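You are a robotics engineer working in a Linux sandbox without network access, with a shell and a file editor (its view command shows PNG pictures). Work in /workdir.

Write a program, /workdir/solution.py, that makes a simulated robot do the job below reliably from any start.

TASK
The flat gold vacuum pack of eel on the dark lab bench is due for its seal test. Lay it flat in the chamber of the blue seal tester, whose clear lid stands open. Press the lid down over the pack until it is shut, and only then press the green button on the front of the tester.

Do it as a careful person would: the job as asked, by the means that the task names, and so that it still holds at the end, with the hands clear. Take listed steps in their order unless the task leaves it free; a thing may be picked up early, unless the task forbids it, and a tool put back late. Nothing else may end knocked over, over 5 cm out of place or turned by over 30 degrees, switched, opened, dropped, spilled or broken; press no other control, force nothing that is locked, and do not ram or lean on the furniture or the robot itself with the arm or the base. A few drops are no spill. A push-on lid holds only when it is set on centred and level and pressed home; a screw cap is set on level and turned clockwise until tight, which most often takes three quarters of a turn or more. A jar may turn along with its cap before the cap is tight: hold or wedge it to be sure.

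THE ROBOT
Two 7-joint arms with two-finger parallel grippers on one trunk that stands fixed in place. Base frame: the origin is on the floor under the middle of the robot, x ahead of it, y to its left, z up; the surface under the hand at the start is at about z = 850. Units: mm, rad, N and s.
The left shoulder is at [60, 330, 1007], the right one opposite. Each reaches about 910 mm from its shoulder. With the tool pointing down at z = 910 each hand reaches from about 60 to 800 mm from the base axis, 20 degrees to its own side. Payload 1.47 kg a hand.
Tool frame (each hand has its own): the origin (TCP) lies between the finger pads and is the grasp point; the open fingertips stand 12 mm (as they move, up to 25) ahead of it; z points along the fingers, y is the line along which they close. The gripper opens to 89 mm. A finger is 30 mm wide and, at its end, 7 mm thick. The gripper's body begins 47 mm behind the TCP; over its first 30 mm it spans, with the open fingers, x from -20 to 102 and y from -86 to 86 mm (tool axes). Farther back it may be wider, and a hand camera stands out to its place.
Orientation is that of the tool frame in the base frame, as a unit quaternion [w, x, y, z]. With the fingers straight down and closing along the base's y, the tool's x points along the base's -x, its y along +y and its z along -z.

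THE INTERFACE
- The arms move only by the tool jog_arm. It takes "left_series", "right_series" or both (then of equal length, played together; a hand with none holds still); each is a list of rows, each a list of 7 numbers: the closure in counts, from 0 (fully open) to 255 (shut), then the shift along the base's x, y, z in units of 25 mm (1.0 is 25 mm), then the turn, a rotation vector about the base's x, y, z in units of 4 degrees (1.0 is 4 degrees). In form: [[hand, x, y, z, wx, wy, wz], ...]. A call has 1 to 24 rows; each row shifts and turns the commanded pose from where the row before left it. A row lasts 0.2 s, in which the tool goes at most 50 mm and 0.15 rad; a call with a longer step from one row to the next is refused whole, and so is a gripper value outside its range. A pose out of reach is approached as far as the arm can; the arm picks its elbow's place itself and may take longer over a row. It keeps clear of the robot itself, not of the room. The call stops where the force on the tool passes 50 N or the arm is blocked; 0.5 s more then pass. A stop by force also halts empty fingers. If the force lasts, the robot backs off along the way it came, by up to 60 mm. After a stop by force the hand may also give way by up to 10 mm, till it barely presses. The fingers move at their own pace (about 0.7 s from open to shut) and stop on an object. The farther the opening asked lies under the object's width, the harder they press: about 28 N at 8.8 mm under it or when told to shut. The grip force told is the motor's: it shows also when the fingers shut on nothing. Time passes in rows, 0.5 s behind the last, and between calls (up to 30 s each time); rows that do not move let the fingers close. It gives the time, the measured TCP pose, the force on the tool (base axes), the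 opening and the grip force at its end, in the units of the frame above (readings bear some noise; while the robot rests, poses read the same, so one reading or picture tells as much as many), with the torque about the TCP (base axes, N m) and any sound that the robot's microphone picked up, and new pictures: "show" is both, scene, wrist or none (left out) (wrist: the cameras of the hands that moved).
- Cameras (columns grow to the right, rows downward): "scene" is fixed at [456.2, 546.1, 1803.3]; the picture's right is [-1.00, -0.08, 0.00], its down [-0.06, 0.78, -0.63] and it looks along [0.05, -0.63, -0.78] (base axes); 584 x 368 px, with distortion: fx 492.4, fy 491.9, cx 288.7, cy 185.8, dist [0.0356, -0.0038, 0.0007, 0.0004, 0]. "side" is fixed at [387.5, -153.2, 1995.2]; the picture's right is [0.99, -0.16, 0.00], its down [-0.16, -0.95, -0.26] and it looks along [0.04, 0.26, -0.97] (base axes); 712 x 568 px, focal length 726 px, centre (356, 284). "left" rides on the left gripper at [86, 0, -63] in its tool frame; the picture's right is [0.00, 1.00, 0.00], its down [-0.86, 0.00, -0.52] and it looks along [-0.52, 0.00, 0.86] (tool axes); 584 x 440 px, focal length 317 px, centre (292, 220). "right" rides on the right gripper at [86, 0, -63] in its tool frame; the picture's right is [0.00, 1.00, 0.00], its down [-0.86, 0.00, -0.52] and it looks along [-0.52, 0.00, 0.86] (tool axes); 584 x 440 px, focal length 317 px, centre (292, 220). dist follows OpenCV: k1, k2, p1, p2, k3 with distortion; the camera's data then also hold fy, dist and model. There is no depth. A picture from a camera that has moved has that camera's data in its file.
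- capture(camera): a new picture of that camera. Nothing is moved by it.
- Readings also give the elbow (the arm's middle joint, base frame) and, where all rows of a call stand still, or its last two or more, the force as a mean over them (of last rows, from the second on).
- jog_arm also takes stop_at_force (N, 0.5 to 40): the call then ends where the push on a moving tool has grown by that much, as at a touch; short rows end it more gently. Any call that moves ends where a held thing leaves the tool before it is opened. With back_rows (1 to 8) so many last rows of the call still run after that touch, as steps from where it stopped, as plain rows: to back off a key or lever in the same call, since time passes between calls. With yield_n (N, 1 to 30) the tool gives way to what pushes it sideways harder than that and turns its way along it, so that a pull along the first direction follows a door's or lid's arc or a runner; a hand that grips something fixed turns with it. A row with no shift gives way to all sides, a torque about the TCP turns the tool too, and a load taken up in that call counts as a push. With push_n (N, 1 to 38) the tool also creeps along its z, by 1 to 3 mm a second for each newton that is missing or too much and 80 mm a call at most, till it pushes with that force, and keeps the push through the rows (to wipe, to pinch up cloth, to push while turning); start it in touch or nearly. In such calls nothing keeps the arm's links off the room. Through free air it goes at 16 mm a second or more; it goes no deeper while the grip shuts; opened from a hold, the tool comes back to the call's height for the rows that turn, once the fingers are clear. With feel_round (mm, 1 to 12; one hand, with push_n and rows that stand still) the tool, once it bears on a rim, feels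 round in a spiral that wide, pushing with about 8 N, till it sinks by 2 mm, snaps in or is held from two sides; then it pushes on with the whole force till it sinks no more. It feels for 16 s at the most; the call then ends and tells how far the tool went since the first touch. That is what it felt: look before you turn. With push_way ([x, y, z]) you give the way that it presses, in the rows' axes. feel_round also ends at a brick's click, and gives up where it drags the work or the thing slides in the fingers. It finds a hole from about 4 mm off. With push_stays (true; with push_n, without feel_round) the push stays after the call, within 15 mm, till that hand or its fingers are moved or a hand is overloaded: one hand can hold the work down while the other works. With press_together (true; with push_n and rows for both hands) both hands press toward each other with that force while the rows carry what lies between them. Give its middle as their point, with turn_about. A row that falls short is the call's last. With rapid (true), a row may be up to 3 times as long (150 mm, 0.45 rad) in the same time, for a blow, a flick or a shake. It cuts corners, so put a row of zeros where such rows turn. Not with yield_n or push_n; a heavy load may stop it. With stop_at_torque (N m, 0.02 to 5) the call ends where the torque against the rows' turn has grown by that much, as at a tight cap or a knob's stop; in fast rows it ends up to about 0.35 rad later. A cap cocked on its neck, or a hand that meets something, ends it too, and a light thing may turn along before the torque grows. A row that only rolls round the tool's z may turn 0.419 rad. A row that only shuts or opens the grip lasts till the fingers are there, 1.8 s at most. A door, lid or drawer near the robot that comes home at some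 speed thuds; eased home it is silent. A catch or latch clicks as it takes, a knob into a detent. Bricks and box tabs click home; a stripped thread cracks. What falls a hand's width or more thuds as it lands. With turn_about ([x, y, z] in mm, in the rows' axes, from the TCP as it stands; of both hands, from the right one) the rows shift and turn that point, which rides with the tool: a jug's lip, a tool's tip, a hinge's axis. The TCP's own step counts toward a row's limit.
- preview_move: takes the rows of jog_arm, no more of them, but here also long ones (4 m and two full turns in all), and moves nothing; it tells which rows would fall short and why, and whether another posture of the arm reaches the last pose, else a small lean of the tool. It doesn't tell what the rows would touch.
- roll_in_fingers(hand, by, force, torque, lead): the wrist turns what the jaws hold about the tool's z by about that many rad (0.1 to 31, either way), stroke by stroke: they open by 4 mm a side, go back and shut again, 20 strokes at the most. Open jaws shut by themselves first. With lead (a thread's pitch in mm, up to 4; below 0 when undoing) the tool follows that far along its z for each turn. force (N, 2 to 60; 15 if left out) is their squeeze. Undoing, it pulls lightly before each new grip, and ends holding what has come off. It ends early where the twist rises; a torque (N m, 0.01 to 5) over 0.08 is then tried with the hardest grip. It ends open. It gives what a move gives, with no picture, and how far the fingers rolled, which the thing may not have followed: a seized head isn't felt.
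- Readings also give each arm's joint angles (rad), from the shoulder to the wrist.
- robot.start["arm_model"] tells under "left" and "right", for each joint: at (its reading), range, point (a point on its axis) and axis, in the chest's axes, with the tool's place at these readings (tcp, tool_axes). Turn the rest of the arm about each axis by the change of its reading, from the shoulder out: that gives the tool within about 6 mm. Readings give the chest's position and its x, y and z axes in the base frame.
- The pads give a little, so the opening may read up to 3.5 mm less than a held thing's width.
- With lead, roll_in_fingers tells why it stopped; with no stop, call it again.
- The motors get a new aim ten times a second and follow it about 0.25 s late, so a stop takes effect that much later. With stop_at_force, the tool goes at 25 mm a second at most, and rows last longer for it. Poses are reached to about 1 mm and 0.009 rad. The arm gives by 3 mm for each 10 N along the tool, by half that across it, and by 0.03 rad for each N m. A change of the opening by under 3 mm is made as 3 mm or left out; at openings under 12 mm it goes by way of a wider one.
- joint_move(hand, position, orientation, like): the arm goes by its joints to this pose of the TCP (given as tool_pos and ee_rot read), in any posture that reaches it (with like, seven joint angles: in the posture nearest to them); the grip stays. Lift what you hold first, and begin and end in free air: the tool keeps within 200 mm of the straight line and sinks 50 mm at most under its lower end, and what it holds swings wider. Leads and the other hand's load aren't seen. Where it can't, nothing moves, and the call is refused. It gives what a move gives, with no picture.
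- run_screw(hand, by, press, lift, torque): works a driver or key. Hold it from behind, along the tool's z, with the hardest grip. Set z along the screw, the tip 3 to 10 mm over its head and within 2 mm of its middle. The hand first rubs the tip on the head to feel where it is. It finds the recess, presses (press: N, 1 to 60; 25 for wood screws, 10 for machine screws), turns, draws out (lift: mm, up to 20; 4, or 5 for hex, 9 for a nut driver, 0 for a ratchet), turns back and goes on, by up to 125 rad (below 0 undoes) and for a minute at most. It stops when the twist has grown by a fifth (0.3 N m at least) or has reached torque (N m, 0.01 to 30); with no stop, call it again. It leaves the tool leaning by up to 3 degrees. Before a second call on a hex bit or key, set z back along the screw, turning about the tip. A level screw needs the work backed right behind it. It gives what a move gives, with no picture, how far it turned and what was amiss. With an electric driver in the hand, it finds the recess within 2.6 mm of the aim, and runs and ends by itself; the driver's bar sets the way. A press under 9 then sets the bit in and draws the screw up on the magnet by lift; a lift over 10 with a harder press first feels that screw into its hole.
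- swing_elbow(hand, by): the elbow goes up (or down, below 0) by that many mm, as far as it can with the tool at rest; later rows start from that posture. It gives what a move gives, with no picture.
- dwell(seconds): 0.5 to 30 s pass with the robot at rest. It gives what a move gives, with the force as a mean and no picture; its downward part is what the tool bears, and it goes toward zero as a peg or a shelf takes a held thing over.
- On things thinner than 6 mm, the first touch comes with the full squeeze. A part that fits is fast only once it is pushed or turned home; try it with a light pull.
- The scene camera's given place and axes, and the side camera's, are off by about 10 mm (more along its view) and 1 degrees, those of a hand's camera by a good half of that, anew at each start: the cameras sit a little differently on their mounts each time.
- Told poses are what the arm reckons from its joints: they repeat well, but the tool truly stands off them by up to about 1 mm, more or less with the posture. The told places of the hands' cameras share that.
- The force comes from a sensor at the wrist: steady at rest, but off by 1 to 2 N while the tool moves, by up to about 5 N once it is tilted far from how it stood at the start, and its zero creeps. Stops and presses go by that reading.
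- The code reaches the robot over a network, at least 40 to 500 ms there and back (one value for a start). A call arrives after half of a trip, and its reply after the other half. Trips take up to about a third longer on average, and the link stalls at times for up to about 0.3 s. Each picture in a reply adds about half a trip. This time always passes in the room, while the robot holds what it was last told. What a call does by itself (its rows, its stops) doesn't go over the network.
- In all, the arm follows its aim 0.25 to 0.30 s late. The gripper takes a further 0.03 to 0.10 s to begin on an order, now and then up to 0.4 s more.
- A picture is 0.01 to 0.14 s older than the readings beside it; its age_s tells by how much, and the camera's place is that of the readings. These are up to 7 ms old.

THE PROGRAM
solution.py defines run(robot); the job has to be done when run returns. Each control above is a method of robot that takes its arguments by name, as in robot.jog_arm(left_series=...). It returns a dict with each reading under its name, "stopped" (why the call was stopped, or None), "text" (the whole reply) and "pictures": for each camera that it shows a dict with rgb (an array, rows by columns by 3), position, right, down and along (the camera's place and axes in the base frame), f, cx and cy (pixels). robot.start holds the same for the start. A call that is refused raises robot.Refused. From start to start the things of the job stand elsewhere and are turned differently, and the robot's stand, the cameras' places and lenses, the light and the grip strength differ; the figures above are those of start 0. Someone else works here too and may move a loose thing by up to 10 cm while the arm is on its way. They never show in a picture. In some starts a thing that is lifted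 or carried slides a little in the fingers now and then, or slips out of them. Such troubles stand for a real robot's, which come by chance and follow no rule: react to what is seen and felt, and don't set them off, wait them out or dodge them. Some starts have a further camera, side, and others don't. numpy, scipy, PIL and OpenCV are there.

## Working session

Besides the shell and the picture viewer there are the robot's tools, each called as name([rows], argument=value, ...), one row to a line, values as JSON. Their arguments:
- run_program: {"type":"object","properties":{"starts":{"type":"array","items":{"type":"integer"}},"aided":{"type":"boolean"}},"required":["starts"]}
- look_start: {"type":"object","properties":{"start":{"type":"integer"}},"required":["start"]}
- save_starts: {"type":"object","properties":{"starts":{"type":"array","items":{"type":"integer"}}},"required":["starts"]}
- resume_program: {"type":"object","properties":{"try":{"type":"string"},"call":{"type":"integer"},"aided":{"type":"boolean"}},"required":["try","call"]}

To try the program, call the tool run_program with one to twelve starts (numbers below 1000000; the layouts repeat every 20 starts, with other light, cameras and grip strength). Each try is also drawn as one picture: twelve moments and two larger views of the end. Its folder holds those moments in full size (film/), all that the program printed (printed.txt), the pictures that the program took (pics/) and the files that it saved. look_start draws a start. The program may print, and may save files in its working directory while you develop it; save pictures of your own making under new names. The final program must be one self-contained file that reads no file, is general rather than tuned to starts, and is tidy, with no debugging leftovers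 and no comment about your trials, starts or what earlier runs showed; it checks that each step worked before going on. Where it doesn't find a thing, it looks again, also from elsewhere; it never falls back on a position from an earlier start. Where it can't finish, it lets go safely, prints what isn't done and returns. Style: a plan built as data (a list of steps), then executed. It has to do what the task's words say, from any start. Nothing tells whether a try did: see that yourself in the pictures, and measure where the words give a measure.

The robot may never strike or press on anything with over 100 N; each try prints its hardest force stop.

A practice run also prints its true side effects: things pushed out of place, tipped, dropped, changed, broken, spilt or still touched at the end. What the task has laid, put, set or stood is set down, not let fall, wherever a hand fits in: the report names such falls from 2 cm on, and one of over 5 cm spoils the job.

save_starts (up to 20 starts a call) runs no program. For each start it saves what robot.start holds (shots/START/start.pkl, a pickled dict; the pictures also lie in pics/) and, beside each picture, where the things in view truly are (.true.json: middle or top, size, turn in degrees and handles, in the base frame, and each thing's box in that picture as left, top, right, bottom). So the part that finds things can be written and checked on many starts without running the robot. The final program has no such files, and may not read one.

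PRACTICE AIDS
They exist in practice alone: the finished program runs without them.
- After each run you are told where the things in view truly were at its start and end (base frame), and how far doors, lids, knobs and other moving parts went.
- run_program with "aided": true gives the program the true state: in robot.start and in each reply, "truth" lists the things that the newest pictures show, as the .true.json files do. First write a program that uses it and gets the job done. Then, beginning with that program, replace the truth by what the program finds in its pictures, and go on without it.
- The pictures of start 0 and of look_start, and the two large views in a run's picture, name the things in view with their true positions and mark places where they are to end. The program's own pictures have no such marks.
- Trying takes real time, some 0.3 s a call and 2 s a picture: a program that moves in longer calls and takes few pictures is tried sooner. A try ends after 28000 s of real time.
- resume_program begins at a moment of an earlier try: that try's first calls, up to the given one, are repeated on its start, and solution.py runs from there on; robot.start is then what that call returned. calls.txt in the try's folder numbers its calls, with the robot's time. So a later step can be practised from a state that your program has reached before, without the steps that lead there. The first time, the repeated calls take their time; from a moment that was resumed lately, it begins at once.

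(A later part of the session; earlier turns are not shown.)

View /workdir/v/m0.png

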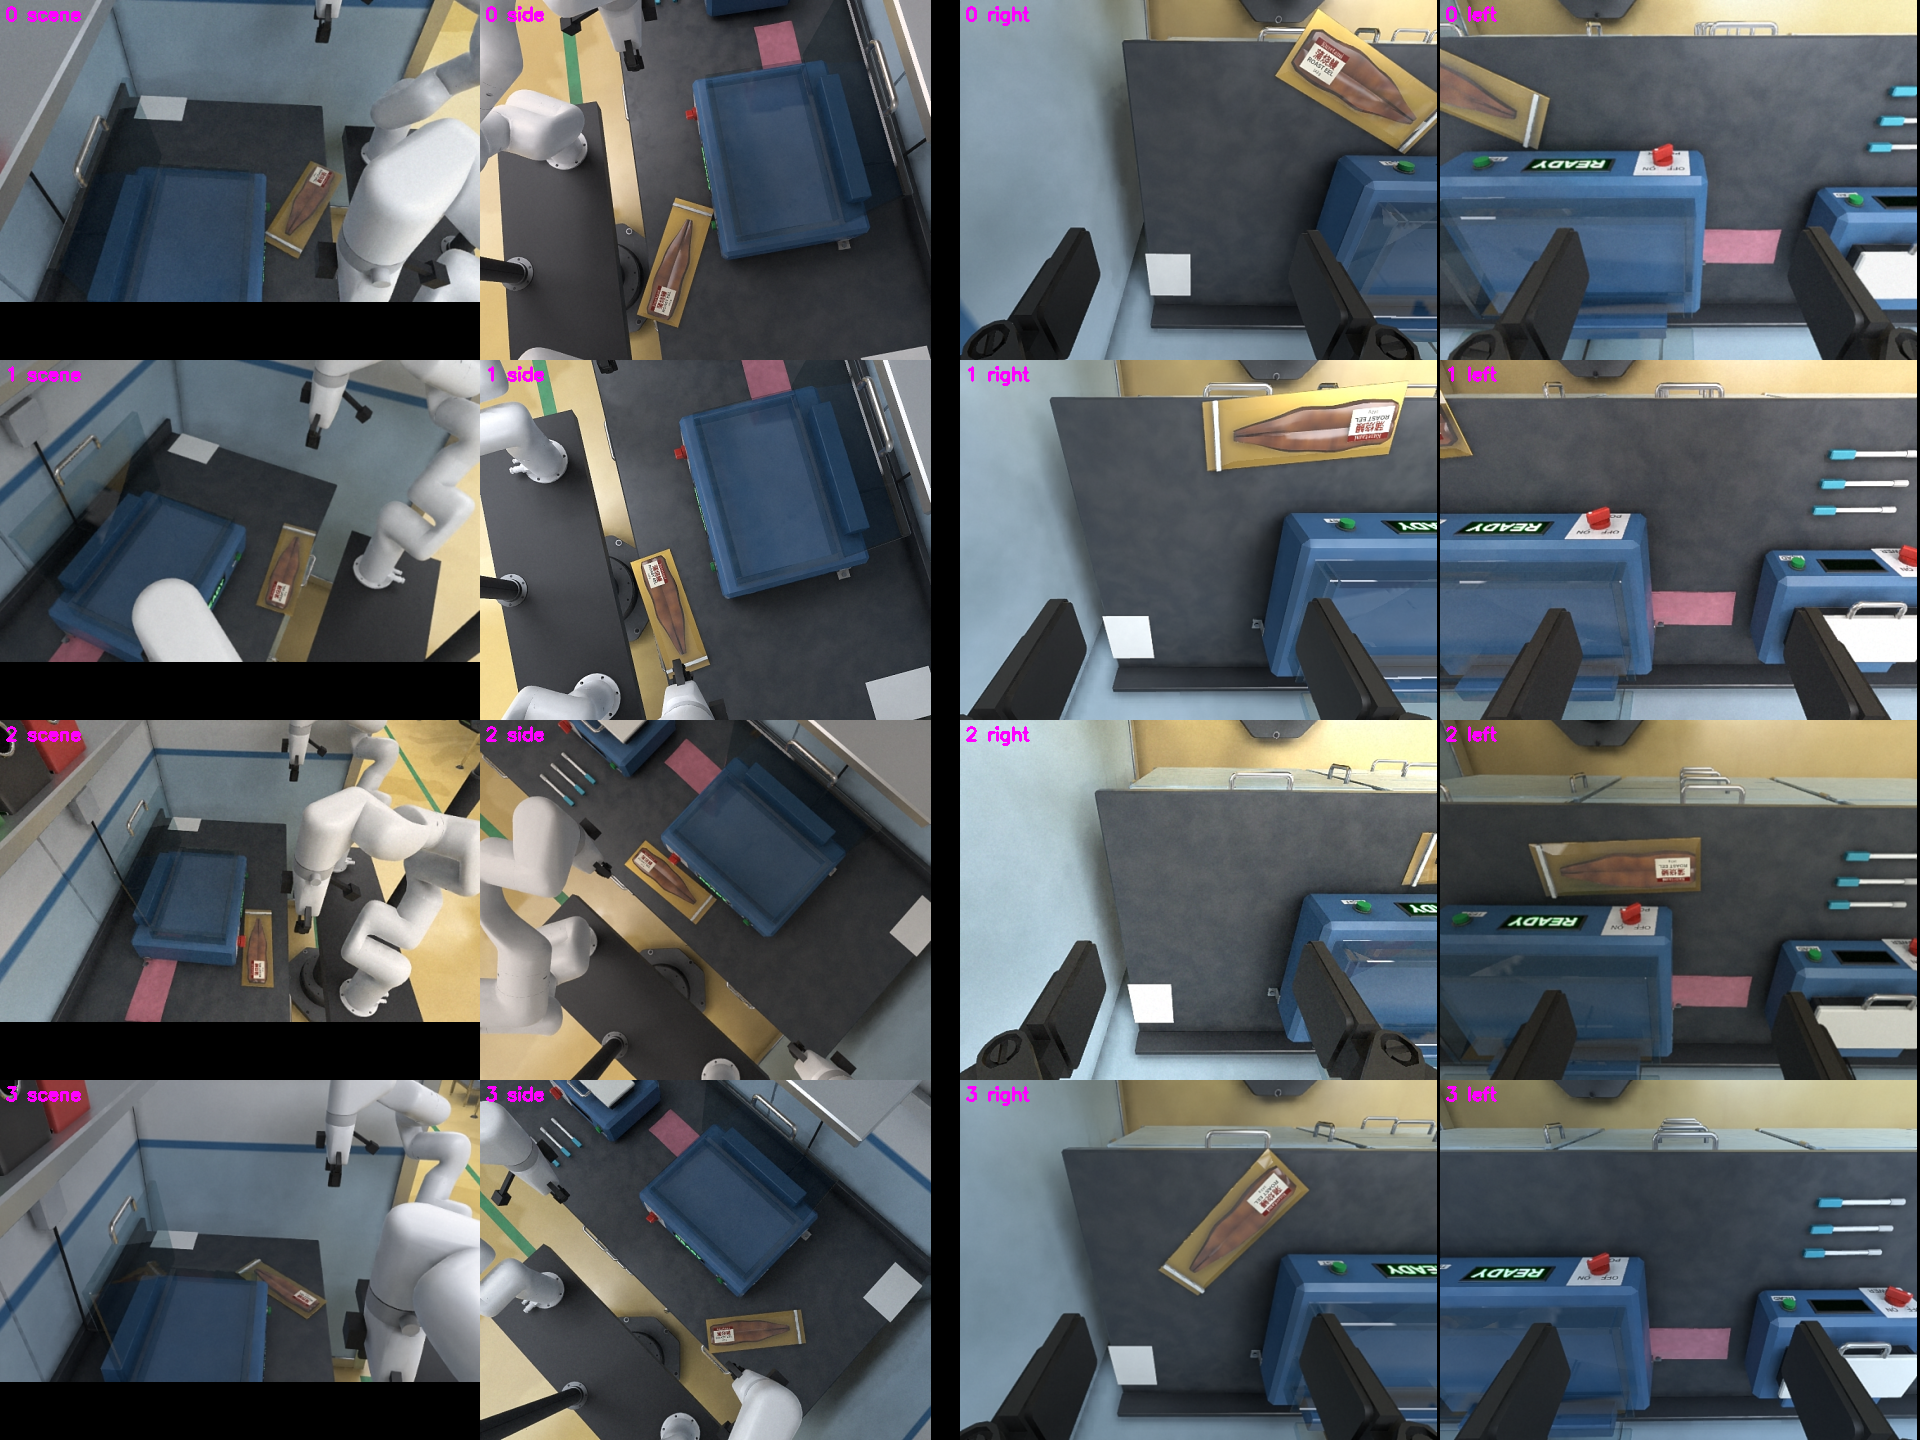

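View /workdir/v/m1.png

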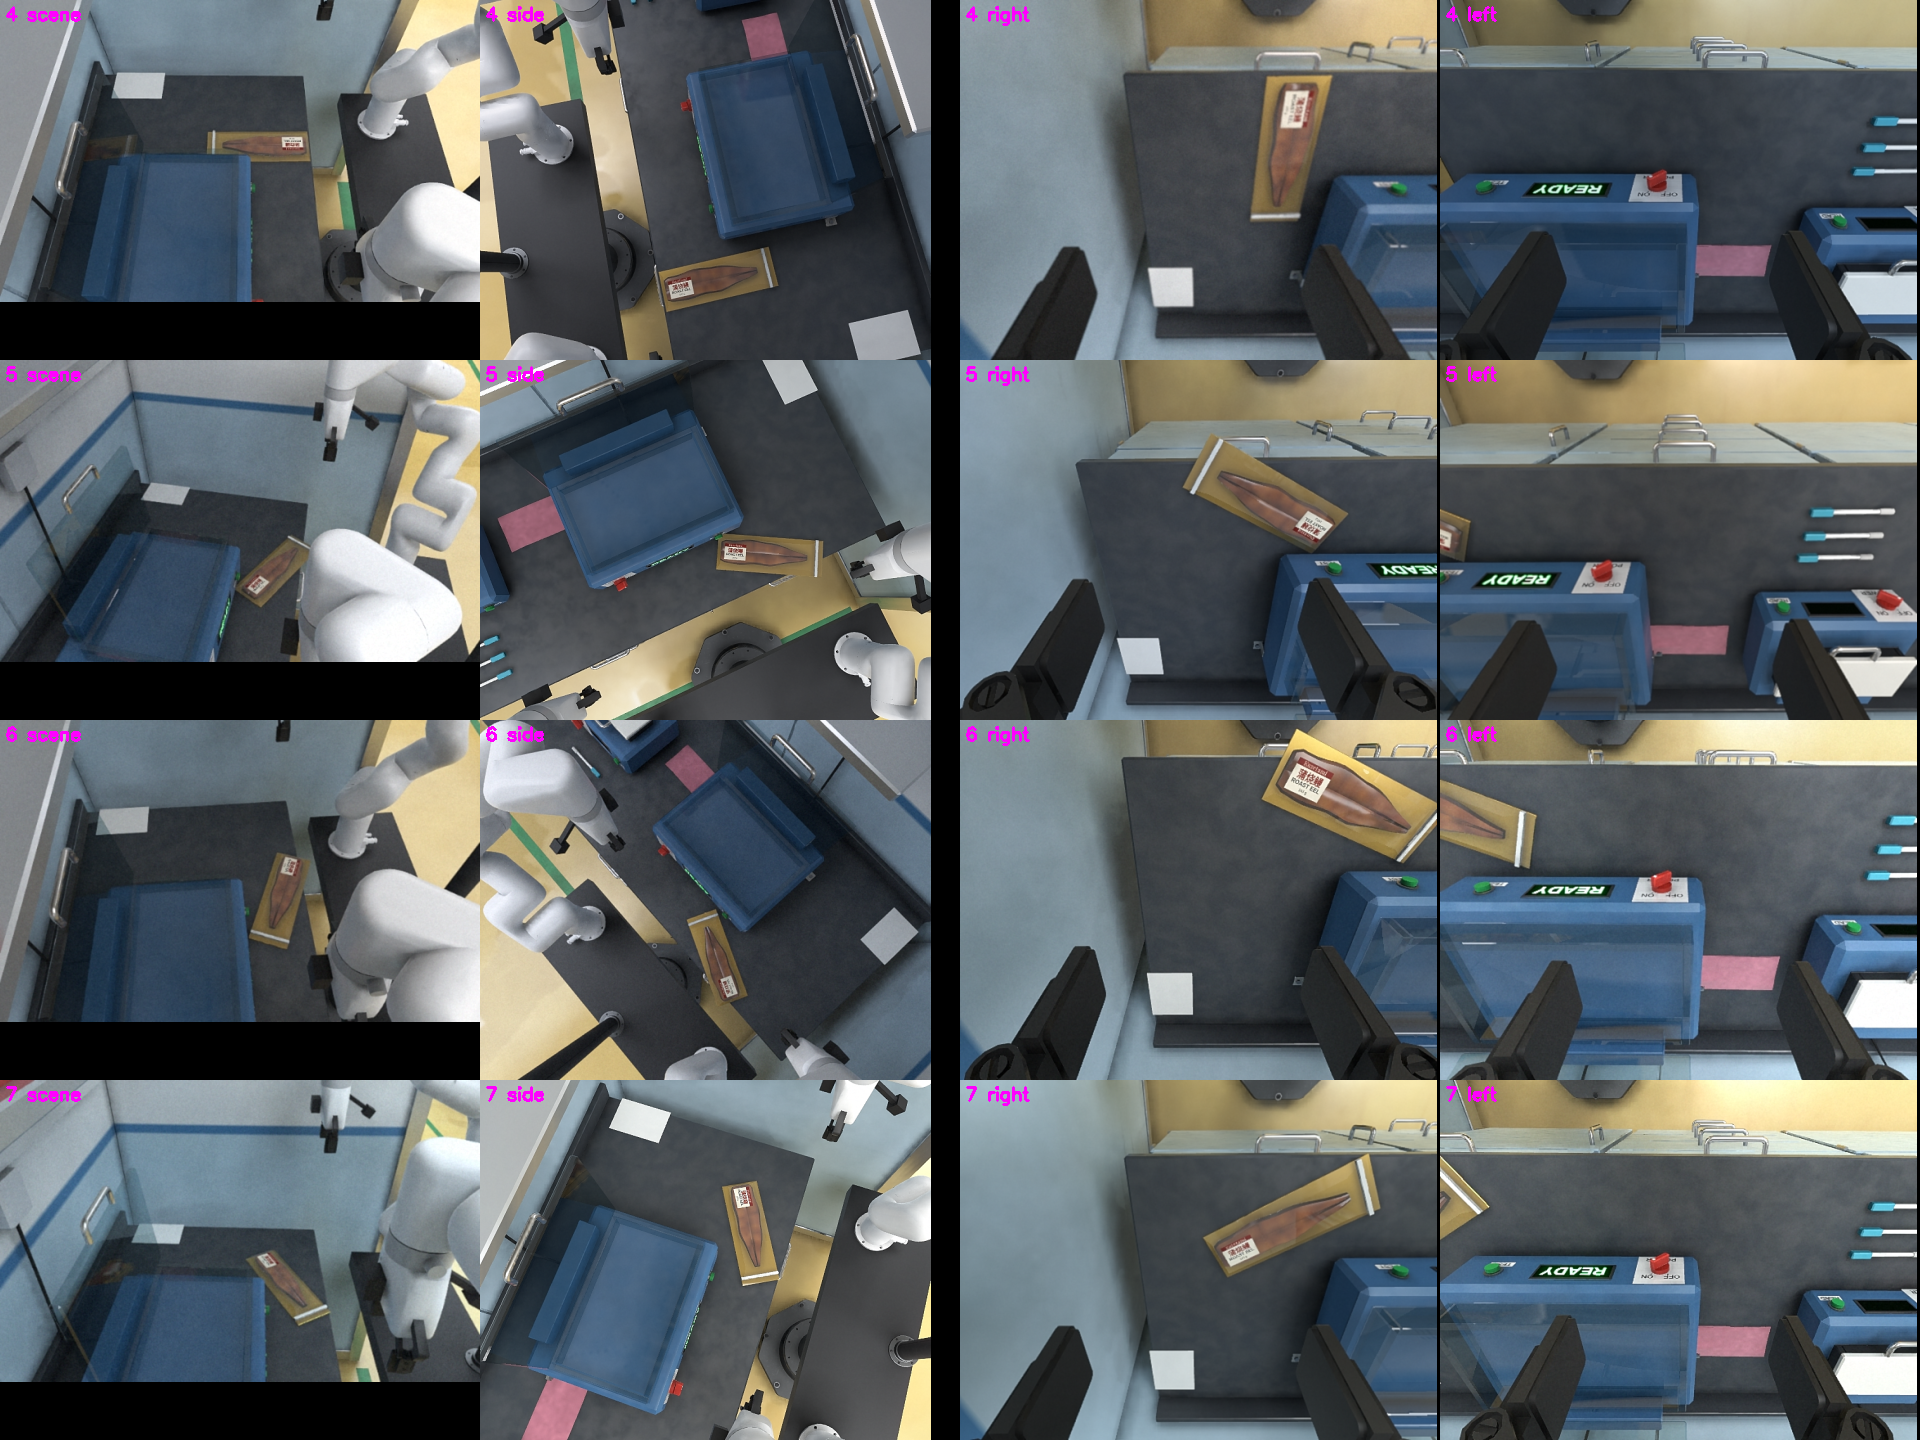

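View /workdir/v/m2.png

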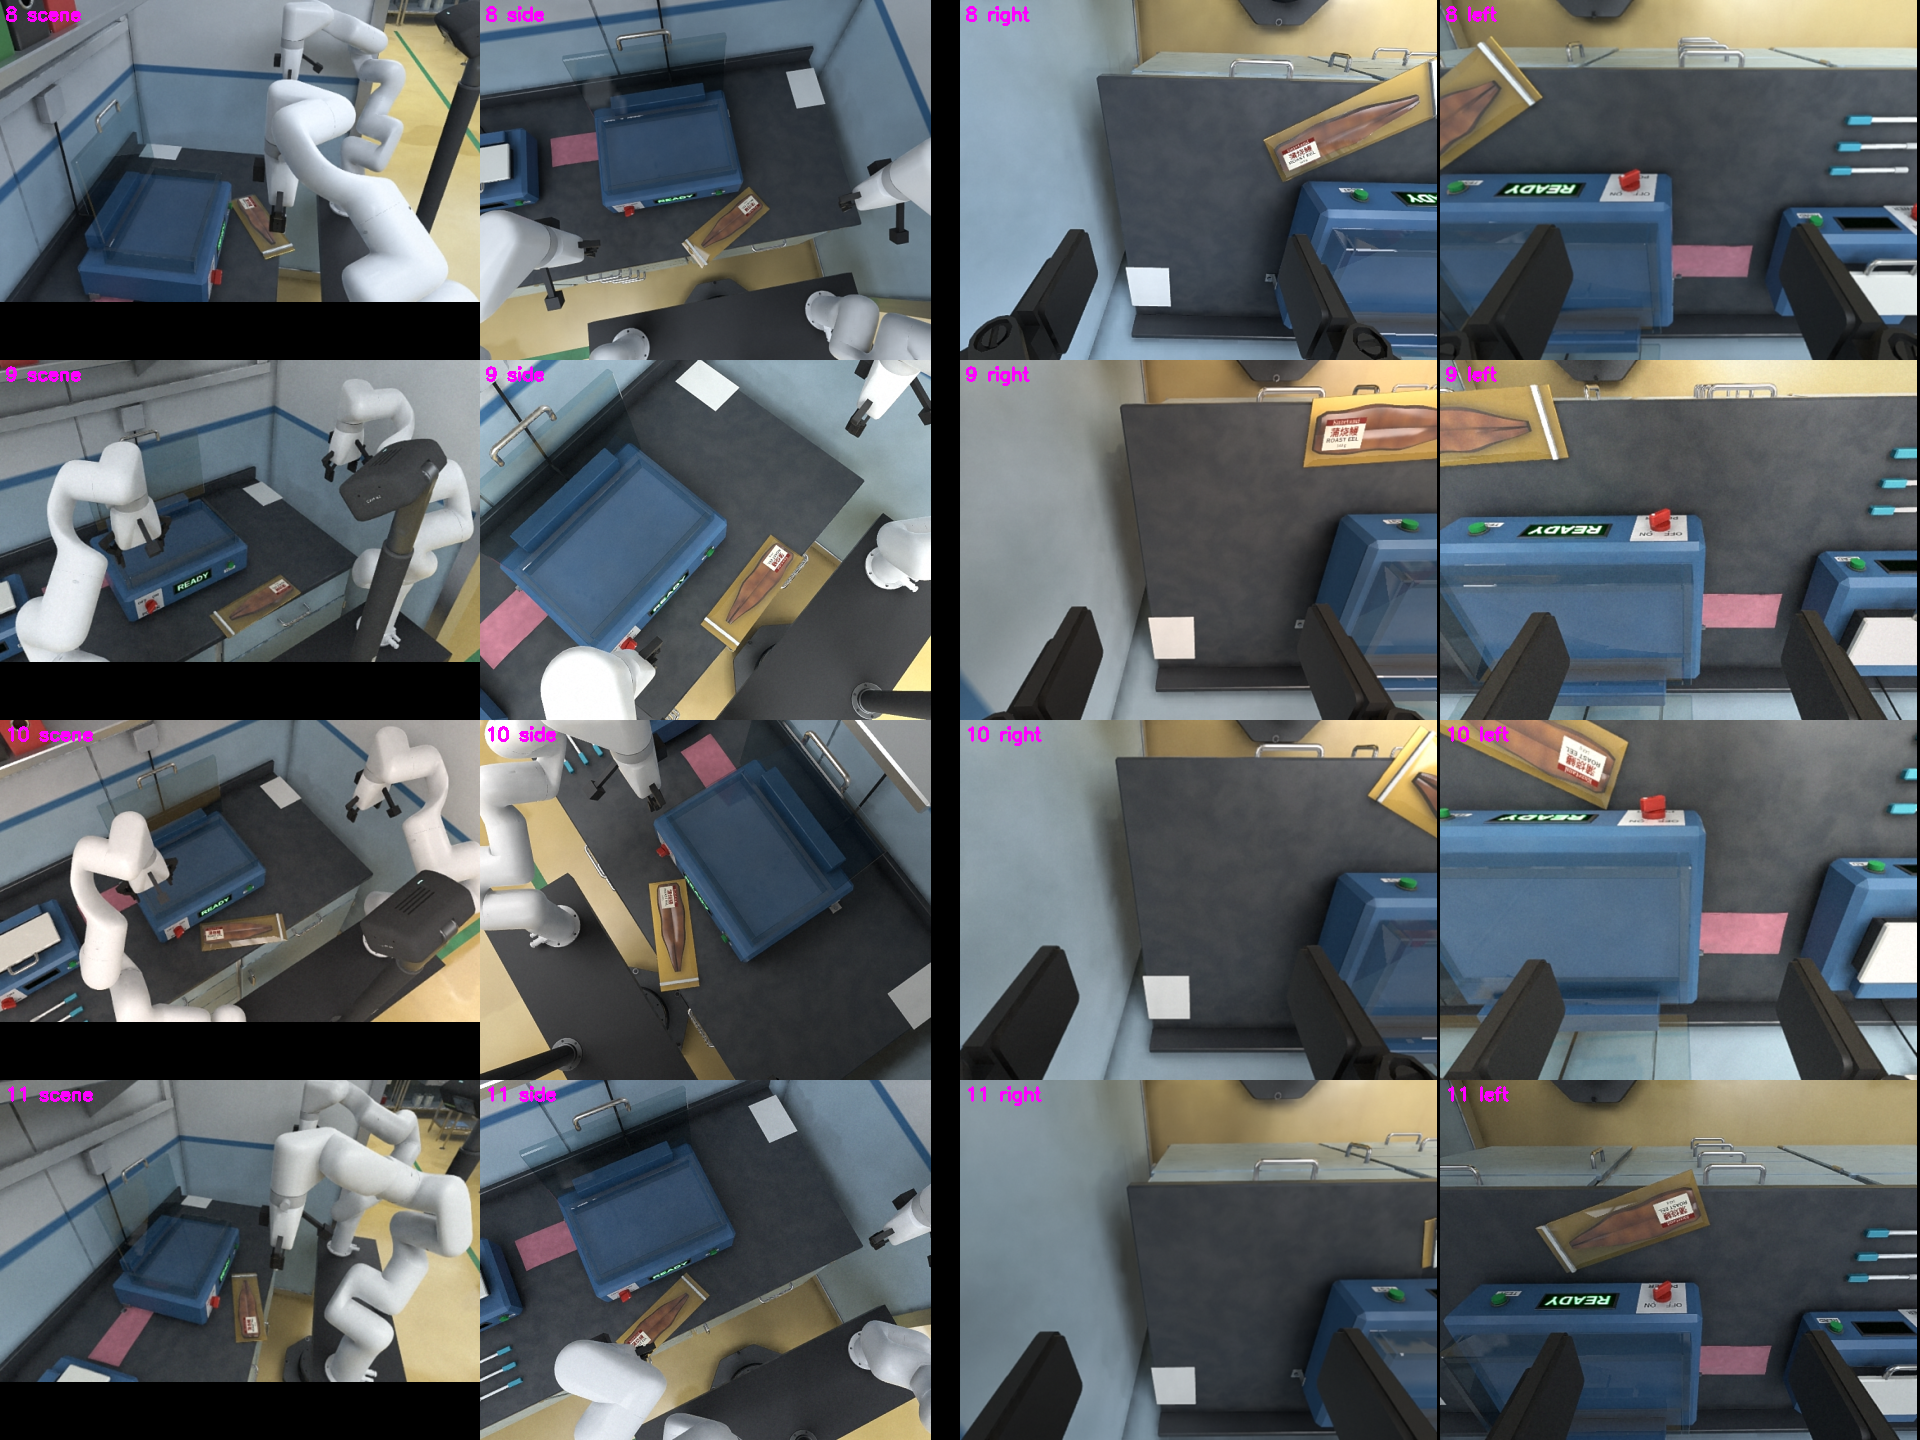

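```bash
cd /workdir; cat > lib.py <<'E'
import numpy as np, cv2
from scipy.spatial.transform import Rotation as Rot
def qR(q): return Rot.from_quat([q[1],q[2],q[3],q[0]]).as_matrix()
def Rq(R):
    q=Rot.from_matrix(R).as_quat(); return [float(q[3]),float(q[0]),float(q[1]),float(q[2])]
def rot(ax,deg):
    v=np.array({'x':[1,0,0],'y':[0,1,0],'z':[0,0,1]}[ax] if isinstance(ax,str) else ax,float)
    return Rot.from_rotvec(v/np.linalg.norm(v)*np.radians(deg)).as_matrix()
DOWN=np.diag([-1.,1,-1])
def counts(gap): return float(np.clip((88.7-gap)/88.7*255,0,255))
class Arm:
    def __init__(s,robot,hand):
        s.r=robot; s.h=hand; s.last=robot.start; s.grip=0
        s.sync()
    def sync(s):
        s.p=np.array(s.last[s.h+'_tool_pos'],float); s.R=qR(s.last[s.h+'_ee_rot'])
    def rows(s,p,R,step=40,ang=0.12,p0=None,R0=None):
        p0=s.p if p0 is None else p0; R0=s.R if R0 is None else R0
        d=np.array(p,float)-p0; w=Rot.from_matrix(R@R0.T).as_rotvec()
        n=max(1,int(np.ceil(max(np.linalg.norm(d)/step,np.linalg.norm(w)/ang))))
        return [[s.grip,*(d/n/25).tolist(),*(np.degrees(w)/n/4).tolist()]]*n
    def jog(s,rows,**k):
        s.last=s.r.jog_arm(**{s.h+'_series':rows},**k); return s.last
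    def go(s,p,R=None,step=40,ang=0.12,show=None,**k):
        R=s.R if R is None else R
        rows=s.rows(p,R,step,ang)
        while rows:
            c,rows=rows[:24],rows[24:]
            kk=dict(k)
            if show and not rows: kk['show']=show
            o=s.jog(c,**kk)
            if o['stopped']: break
        if o['stopped']: s.sync()
        else: s.p=np.array(p,float); s.R=R
        s.rep('go',p)
        return o
    def setgrip(s,c,n=1,**k):
        s.grip=c; o=s.jog([[c,0,0,0,0,0,0]]*n,**k); s.rep('grip',c); return o
    def rep(s,*a):
        o=s.last;h=s.h
        print(h,*[np.round(x,1) if not isinstance(x,str) else x for x in a],'->',o[h+'_tool_pos'],'rerr %.3f'%np.linalg.norm(Rot.from_matrix(qR(o[h+'_ee_rot'])@s.R.T).as_rotvec()),'F',o[h+'_contact_force'],'M',o[h+'_moment'],'gap',o[h+'_finger_gap'],'gf',o[h+'_gripper_force'],'stop',o['stopped'],'t',o['time'])
def truth(o): return {t['name']:t for t in o['truth']}
E
cat > solution.py <<'E'
import sys; sys.path.insert(0,'/workdir')
from lib import *
def run(robot):
    print(robot.start['truth'])
    T=truth(robot.start); e=T['vacuum-packed eel']; c=np.array(e['centre'])
    a=Arm(robot,'right')
    o=a.go([c[0],c[1],1000],DOWN,show='wrist'); print(o['text'])
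    a.go([c[0]-20,c[1],900],DOWN,show='wrist')
    a.go([c[0],c[1]-60,1000],DOWN)
    R=rot('z',90)@DOWN
    a.go([c[0],c[1]-60,1000],R)
    R2=rot('x',25)@R
    a.go([c[0],c[1]-110,890],R2,show='wrist')
    a.go([c[0],c[1]-60,1000],R)
    a.go([c[0]-30,c[1],1000],DOWN)
    a.go([c[0]-30,c[1],890],DOWN)
    o=a.go([c[0]-30,c[1],855],DOWN,step=3,stop_at_force=4,show='wrist'); print(o['text'])
    a.go(a.p+[0,0,3])
    for g in [20,40,60,80,100]:
        o=a.setgrip(g,2)
    print(o['text'])
    robot.capture(camera='right')
    a.go(a.p+[0,0,60],step=10,show='both')
E
```

```text
(no output)
```

run_program(starts=[4], aided=true)

```text
start 4: the program ran to its end; ended at 27 s after 17 calls; force stops 0; side effects: lab pack is still touched; picture: runs/002_start4/film.png
truly, at the start (base frame, mm): vacuum-packed eel middle [465.0, -165.0, 858.0], turned 1.0 degrees; seal tester chamber top [640.0, 150.0, 972.0], turned -90.0 degrees; seal tester lid middle [769.0, 150.0, 1165.0], turned to 96.0 degrees (shut 0.0, open 96.0); seal tester test button middle [482.0, 10.0, 925.0], slid to -0.0 (shut 0.0, open 4.0); seal tester power switch middle [479.0, 300.0, 915.0], turned to 90.0 degrees (shut 0.0, open 90.0)
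truly, at the end (base frame, mm): vacuum-packed eel middle [465.0, -165.0, 915.0], turned 1.0 degrees; seal tester chamber top [640.0, 150.0, 972.0], turned -90.0 degrees; seal tester lid middle [769.0, 150.0, 1165.0], turned to 96.0 degrees (shut 0.0, open 96.0); seal tester test button middle [482.0, 10.0, 925.0], slid to -0.0 (shut 0.0, open 4.0); north lab bench sixth unit top drawer middle [529.0, -150.0, 703.0], slid to 0.0 (shut 0.0, open 432.0); seal tester power switch middle [479.0, 300.0, 915.0], turned to 90.0 degrees (shut 0.0, open 90.0)
truly, parts that move: seal tester lid turns from 0 (shut) to 96 (open) degrees: 96 at the start, 96 to 96 on the way, 96 at the end; seal tester test button slides from 0 (shut) to 4 (open) mm: -0 at the start, -0 to -0 on the way, -0 at the end; seal tester power switch turns from 0 (shut) to 90 (open) degrees: 90 at the start, 90 to 90 on the way, 90 at the end; north lab bench sixth unit top drawer slides from 0 (shut) to 432 (open) mm: 0 at the start, 0 to 0 on the way, 0 at the end
left_joint angles: [1.522, -0.897, -0.569, 1.691, -0.539, 2.183, -2.337]
left_elbow: [78.0, 532.0, 1225.1]
right_tool_pos: [435.2, -164.5, 865.2]
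right_ee_rot: [0.0, -0.001, 1.0, -0.001]
right_contact_force: [-0.1, 0.1, 0.0]
right_moment: [-0.02, -0.01, 0.0]
right_finger_gap: 88.8
right_gripper_force: 0.1
right_joint angles: [-1.189, -0.909, 1.445, 2.33, 0.988, 1.211, 2.829]
right_elbow: [23.0, -100.2, 1191.9]
right joints allow a turn about the tool's z of: [0.349, -6.283]
chest position: [0.1, 0.1, 1006.8]
chest axes: [[1.0, 0.0, 0.0], [0.0, 1.0, 0.0], [0.0, 0.0, 1.0]]
stopped in row 11 (right hand): the force on the tool changed by as much as was asked; the commanded pose now lies on the row's line, as far along as the tool got
right go [ 435.2 -164.5  868.2] -> [435.1, -164.8, 868.6] rerr 0.002 F [0.0, 0.0, 0.1] M [0.0, 0.0, 0.0] gap 88.8 gf 0.1 stop None t 19.3
right grip 20 -> [435.1, -164.7, 868.6] rerr 0.002 F [-0.1, 0.0, 0.2] M [0.0, -0.02, 0.0] gap 82.1 gf 0.1 stop None t 20.5
right grip 40 -> [435.9, -164.5, 870.1] rerr 0.003 F [0.1, 0.4, 2.7] M [0.03, 0.02, 0.01] gap 75.1 gf 0.6 stop None t 21.7
right grip 60 -> [435.8, -165.3, 871.1] rerr 0.003 F [0.3, 0.1, 5.9] M [-0.03, 0.12, 0.0] gap 72.0 gf 16.6 stop None t 23.4
right grip 80 -> [435.8, -165.3, 871.2] rerr 0.003 F [0.4, 0.3, 5.9] M [-0.05, 0.15, 0.0] gap 72.0 gf 27.0 stop None t 24.4
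right grip 100 -> [435.8, -165.3, 871.2] rerr 0.003 F [0.3, 0.1, 6.0] M [-0.04, 0.14, 0.02] gap 72.0 gf 26.9 stop None t 25.4
time: 25.4
left_tool_pos: [326.7, 330.0, 1230.1]
left_ee_rot: [0.0, 0.002, 1.0, -0.002]
left_contact_force: [0.1, -0.1, 0.0]
left_mean force: [0.01, -0.02, 0.04]
left_moment: [0.02, 0.01, 0.0]
left_finger_gap: 88.8
left_gripper_force: 0.1
left_joint angles: [1.522, -0.897, -0.569, 1.691, -0.539, 2.183, -2.337]
left_elbow: [78.0, 532.0, 1225.1]
right_tool_pos: [435.8, -165.3, 871.2]
right_ee_rot: [0.001, 0.0, 1.0, 0.0]
right_contact_force: [0.3, 0.1, 6.0]
right_mean force: [0.35, 0.11, 5.89]
right_moment: [-0.04, 0.14, 0.02]
right_finger_gap: 72.0
right_gripper_force: 26.9
right_joint angles: [-1.183, -0.906, 1.428, 2.325, 0.977, 1.222, 2.833]
right_elbow: [22.8, -101.0, 1194.1]
right joints allow a turn about the tool's z of: [0.349, -6.283]
chest position: [0.0, 0.1, 1006.8]
chest axes: [[1.0, 0.0, 0.0001], [0.0, 1.0, 0.0], [-0.0001, 0.0, 1.0]]
right go [ 435.2 -164.5  928.2] -> [435.1, -165.4, 928.2] rerr 0.005 F [0.0, 0.1, -1.9] M [-0.02, 0.01, 0.0] gap 72.0 gf 27.7 stop None t 27.3
```

```bash
cd /workdir; ls runs/002_start4 runs/002_start4/pics; cat runs/002_start4/calls.txt | cut -c1-200; cut -c1-260 runs/002_start4/printed.txt | grep -E "^right (go|grip)"; cat > tile.py <<'E'
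import sys,cv2,numpy as np
out=sys.argv[1]; cols=int(sys.argv[2]); fs=sys.argv[3:]
ims=[]
for f in fs:
    im=cv2.imread(f); h,w=im.shape[:2]; k=min(584/w,440/h)
    im=cv2.resize(im,(int(w*k),int(h*k)),interpolation=cv2.INTER_AREA)
    o=np.zeros((440,584,3),np.uint8); o[:im.shape[0],:im.shape[1]]=im
    cv2.putText(o,'/'.join(f.split('/')[1:])[-40:],(5,15),0,0.5,(255,0,255),1); ims.append(o)
while len(ims)%cols: ims.append(np.zeros_like(ims[0]))
cv2.imwrite(out,np.vstack([np.hstack(ims[i:i+cols]) for i in range(0,len(ims),cols)]))
E
python3 tile.py v/t.png 3 $(ls runs/002_start4/pics/*right.png | tail -n 6)
```

```text
runs/002_start4:
calls.txt
film
film.png
pics
printed.txt
solution.py

runs/002_start4/pics:
000_left.json
000_left.png
000_right.json
000_right.png
000_scene.json
000_scene.png
000_side.json
000_side.png
001_right.json
001_right.png
002_right.json
002_right.png
006_right.json
006_right.png
011_right.json
011_right.png
019_right.json
019_right.png
020_right.json
020_right.png
020_scene.json
020_scene.png
1 2.2 s jog_arm
2 3.4 s jog_arm
3 4.7 s jog_arm
4 8.2 s jog_arm
5 9.6 s jog_arm
6 11.1 s jog_arm
7 14.5 s jog_arm
8 15.7 s jog_arm
9 18.5 s jog_arm
10 19.3 s jog_arm
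11 20.5 s jog_arm
12 21.7 s jog_arm
13 23.4 s jog_arm
14 24.4 s jog_arm
15 25.4 s jog_arm
16 25.4 s capture
17 27.3 s jog_arm
right go [ 465. -165. 1000.] -> [465.2, -165.1, 1000.1] rerr 0.005 F [0.2, 0.3, -0.3] M [-0.03, 0.01, 0.01] gap 88.8 gf 0.1 stop None t 2.2
right go [ 445. -165.  900.] -> [444.5, -165.2, 899.7] rerr 0.000 F [-0.1, 0.2, 0.1] M [-0.03, 0.0, -0.01] gap 88.8 gf 0.1 stop None t 3.4
right go [ 465. -225. 1000.] -> [464.4, -224.8, 999.8] rerr 0.002 F [0.3, 0.5, -0.1] M [-0.07, 0.05, 0.0] gap 88.8 gf 0.0 stop None t 4.7
right go [ 465. -225. 1000.] -> [464.3, -226.0, 999.8] rerr 0.005 F [0.3, -0.4, 0.5] M [0.04, 0.05, 0.0] gap 88.8 gf 0.0 stop None t 8.2
right go [ 465. -275.  890.] -> [463.9, -274.7, 890.1] rerr 0.004 F [0.0, 0.5, -0.5] M [-0.01, 0.0, 0.0] gap 88.8 gf 0.1 stop None t 9.6
right go [ 465. -225. 1000.] -> [464.5, -224.2, 1000.2] rerr 0.003 F [0.0, 0.3, -0.1] M [-0.04, 0.0, 0.0] gap 88.8 gf 0.0 stop None t 11.1
right go [ 435. -165. 1000.] -> [435.3, -165.1, 999.9] rerr 0.006 F [0.1, 0.2, 0.1] M [-0.02, 0.02, 0.0] gap 88.8 gf 0.0 stop None t 14.5
right go [ 435. -165.  890.] -> [434.2, -165.6, 888.8] rerr 0.006 F [-0.2, 0.1, 0.0] M [0.0, -0.01, 0.0] gap 88.8 gf 0.0 stop None t 15.7
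right go [ 435. -165.  855.] -> [435.2, -164.5, 865.2] rerr 0.000 F [-0.1, 0.1, 0.0] M [-0.02, -0.01, 0.0] gap 88.8 gf 0.1 stop stopped in row 11 (right hand): the force on the tool changed by as much as was asked; the commanded pose now lies on the row's line
right go [ 435.2 -164.5  868.2] -> [435.1, -164.8, 868.6] rerr 0.002 F [0.0, 0.0, 0.1] M [0.0, 0.0, 0.0] gap 88.8 gf 0.1 stop None t 19.3
right grip 20 -> [435.1, -164.7, 868.6] rerr 0.002 F [-0.1, 0.0, 0.2] M [0.0, -0.02, 0.0] gap 82.1 gf 0.1 stop None t 20.5
right grip 40 -> [435.9, -164.5, 870.1] rerr 0.003 F [0.1, 0.4, 2.7] M [0.03, 0.02, 0.01] gap 75.1 gf 0.6 stop None t 21.7
right grip 60 -> [435.8, -165.3, 871.1] rerr 0.003 F [0.3, 0.1, 5.9] M [-0.03, 0.12, 0.0] gap 72.0 gf 16.6 stop None t 23.4
right grip 80 -> [435.8, -165.3, 871.2] rerr 0.003 F [0.4, 0.3, 5.9] M [-0.05, 0.15, 0.0] gap 72.0 gf 27.0 stop None t 24.4
right grip 100 -> [435.8, -165.3, 871.2] rerr 0.003 F [0.3, 0.1, 6.0] M [-0.04, 0.14, 0.02] gap 72.0 gf 26.9 stop None t 25.4
right go [ 435.2 -164.5  928.2] -> [435.1, -165.4, 928.2] rerr 0.005 F [0.0, 0.1, -1.9] M [-0.02, 0.01, 0.0] gap 72.0 gf 27.7 stop None t 27.3
```

View /workdir/v/t.png

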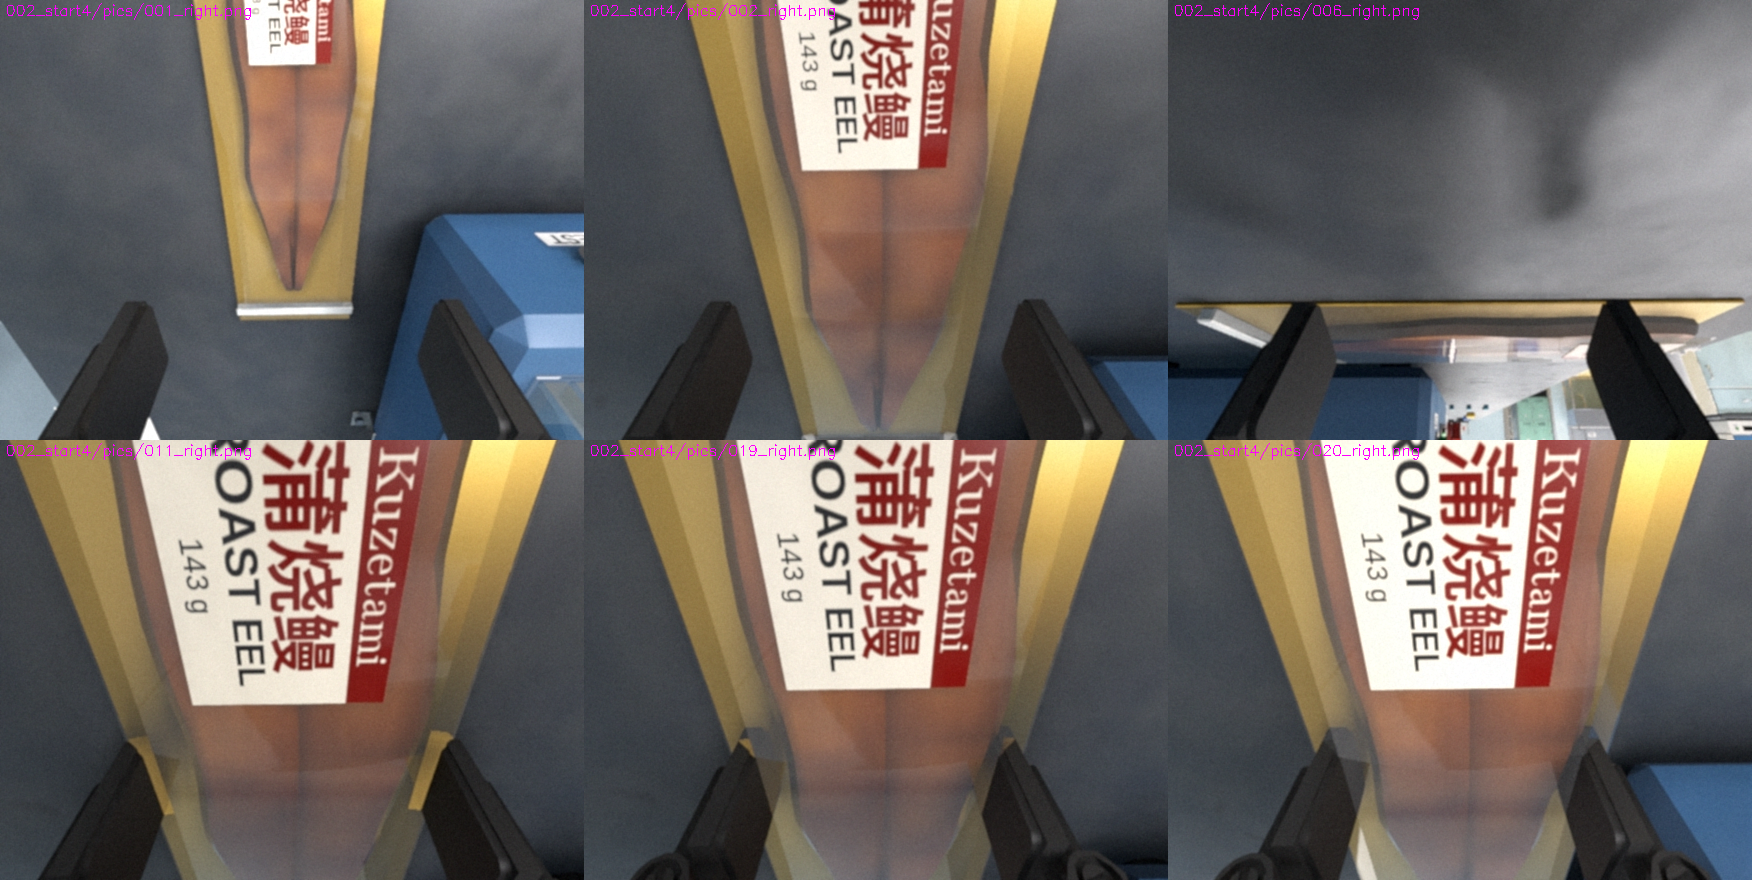

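save_starts(starts=[20,21,22,23,24,25,26,27,28,29,30,31,32,33,34,35,36,37,38,39])

```text
shots/20: start.pkl, pics/000_scene.true.json, pics/000_right.true.json, pics/000_left.true.json, pics/000_side.true.json
shots/21: start.pkl, pics/000_scene.true.json, pics/000_right.true.json, pics/000_left.true.json, pics/000_side.true.json
shots/22: start.pkl, pics/000_scene.true.json, pics/000_right.true.json, pics/000_left.true.json, pics/000_side.true.json
shots/23: start.pkl, pics/000_scene.true.json, pics/000_right.true.json, pics/000_left.true.json, pics/000_side.true.json
shots/24: start.pkl, pics/000_scene.true.json, pics/000_right.true.json, pics/000_left.true.json, pics/000_side.true.json
shots/25: start.pkl, pics/000_scene.true.json, pics/000_right.true.json, pics/000_left.true.json, pics/000_side.true.json
shots/26: start.pkl, pics/000_scene.true.json, pics/000_right.true.json, pics/000_left.true.json, pics/000_side.true.json
shots/27: start.pkl, pics/000_scene.true.json, pics/000_right.true.json, pics/000_left.true.json, pics/000_side.true.json
shots/28: start.pkl, pics/000_scene.true.json, pics/000_right.true.json, pics/000_left.true.json, pics/000_side.true.json
shots/29: start.pkl, pics/000_scene.true.json, pics/000_right.true.json, pics/000_left.true.json, pics/000_side.true.json
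shots/30: start.pkl, pics/000_scene.true.json, pics/000_right.true.json, pics/000_left.true.json, pics/000_side.true.json
shots/31: start.pkl, pics/000_scene.true.json, pics/000_right.true.json, pics/000_left.true.json, pics/000_side.true.json
shots/32: start.pkl, pics/000_scene.true.json, pics/000_right.true.json, pics/000_left.true.json, pics/000_side.true.json
shots/33: start.pkl, pics/000_scene.true.json, pics/000_right.true.json, pics/000_left.true.json, pics/000_side.true.json
shots/34: start.pkl, pics/000_scene.true.json, pics/000_right.true.json, pics/000_left.true.json, pics/000_side.true.json
shots/35: start.pkl, pics/000_scene.true.json, pics/000_right.true.json, pics/000_left.true.json, pics/000_side.true.json
shots/36: start.pkl, pics/000_scene.true.json, pics/000_right.true.json, pics/000_left.true.json, pics/000_side.true.json
shots/37: start.pkl, pics/000_scene.true.json, pics/000_right.true.json, pics/000_left.true.json, pics/000_side.true.json
shots/38: start.pkl, pics/000_scene.true.json, pics/000_right.true.json, pics/000_left.true.json, pics/000_side.true.json
shots/39: start.pkl, pics/000_scene.true.json, pics/000_right.true.json, pics/000_left.true.json, pics/000_side.true.json
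```

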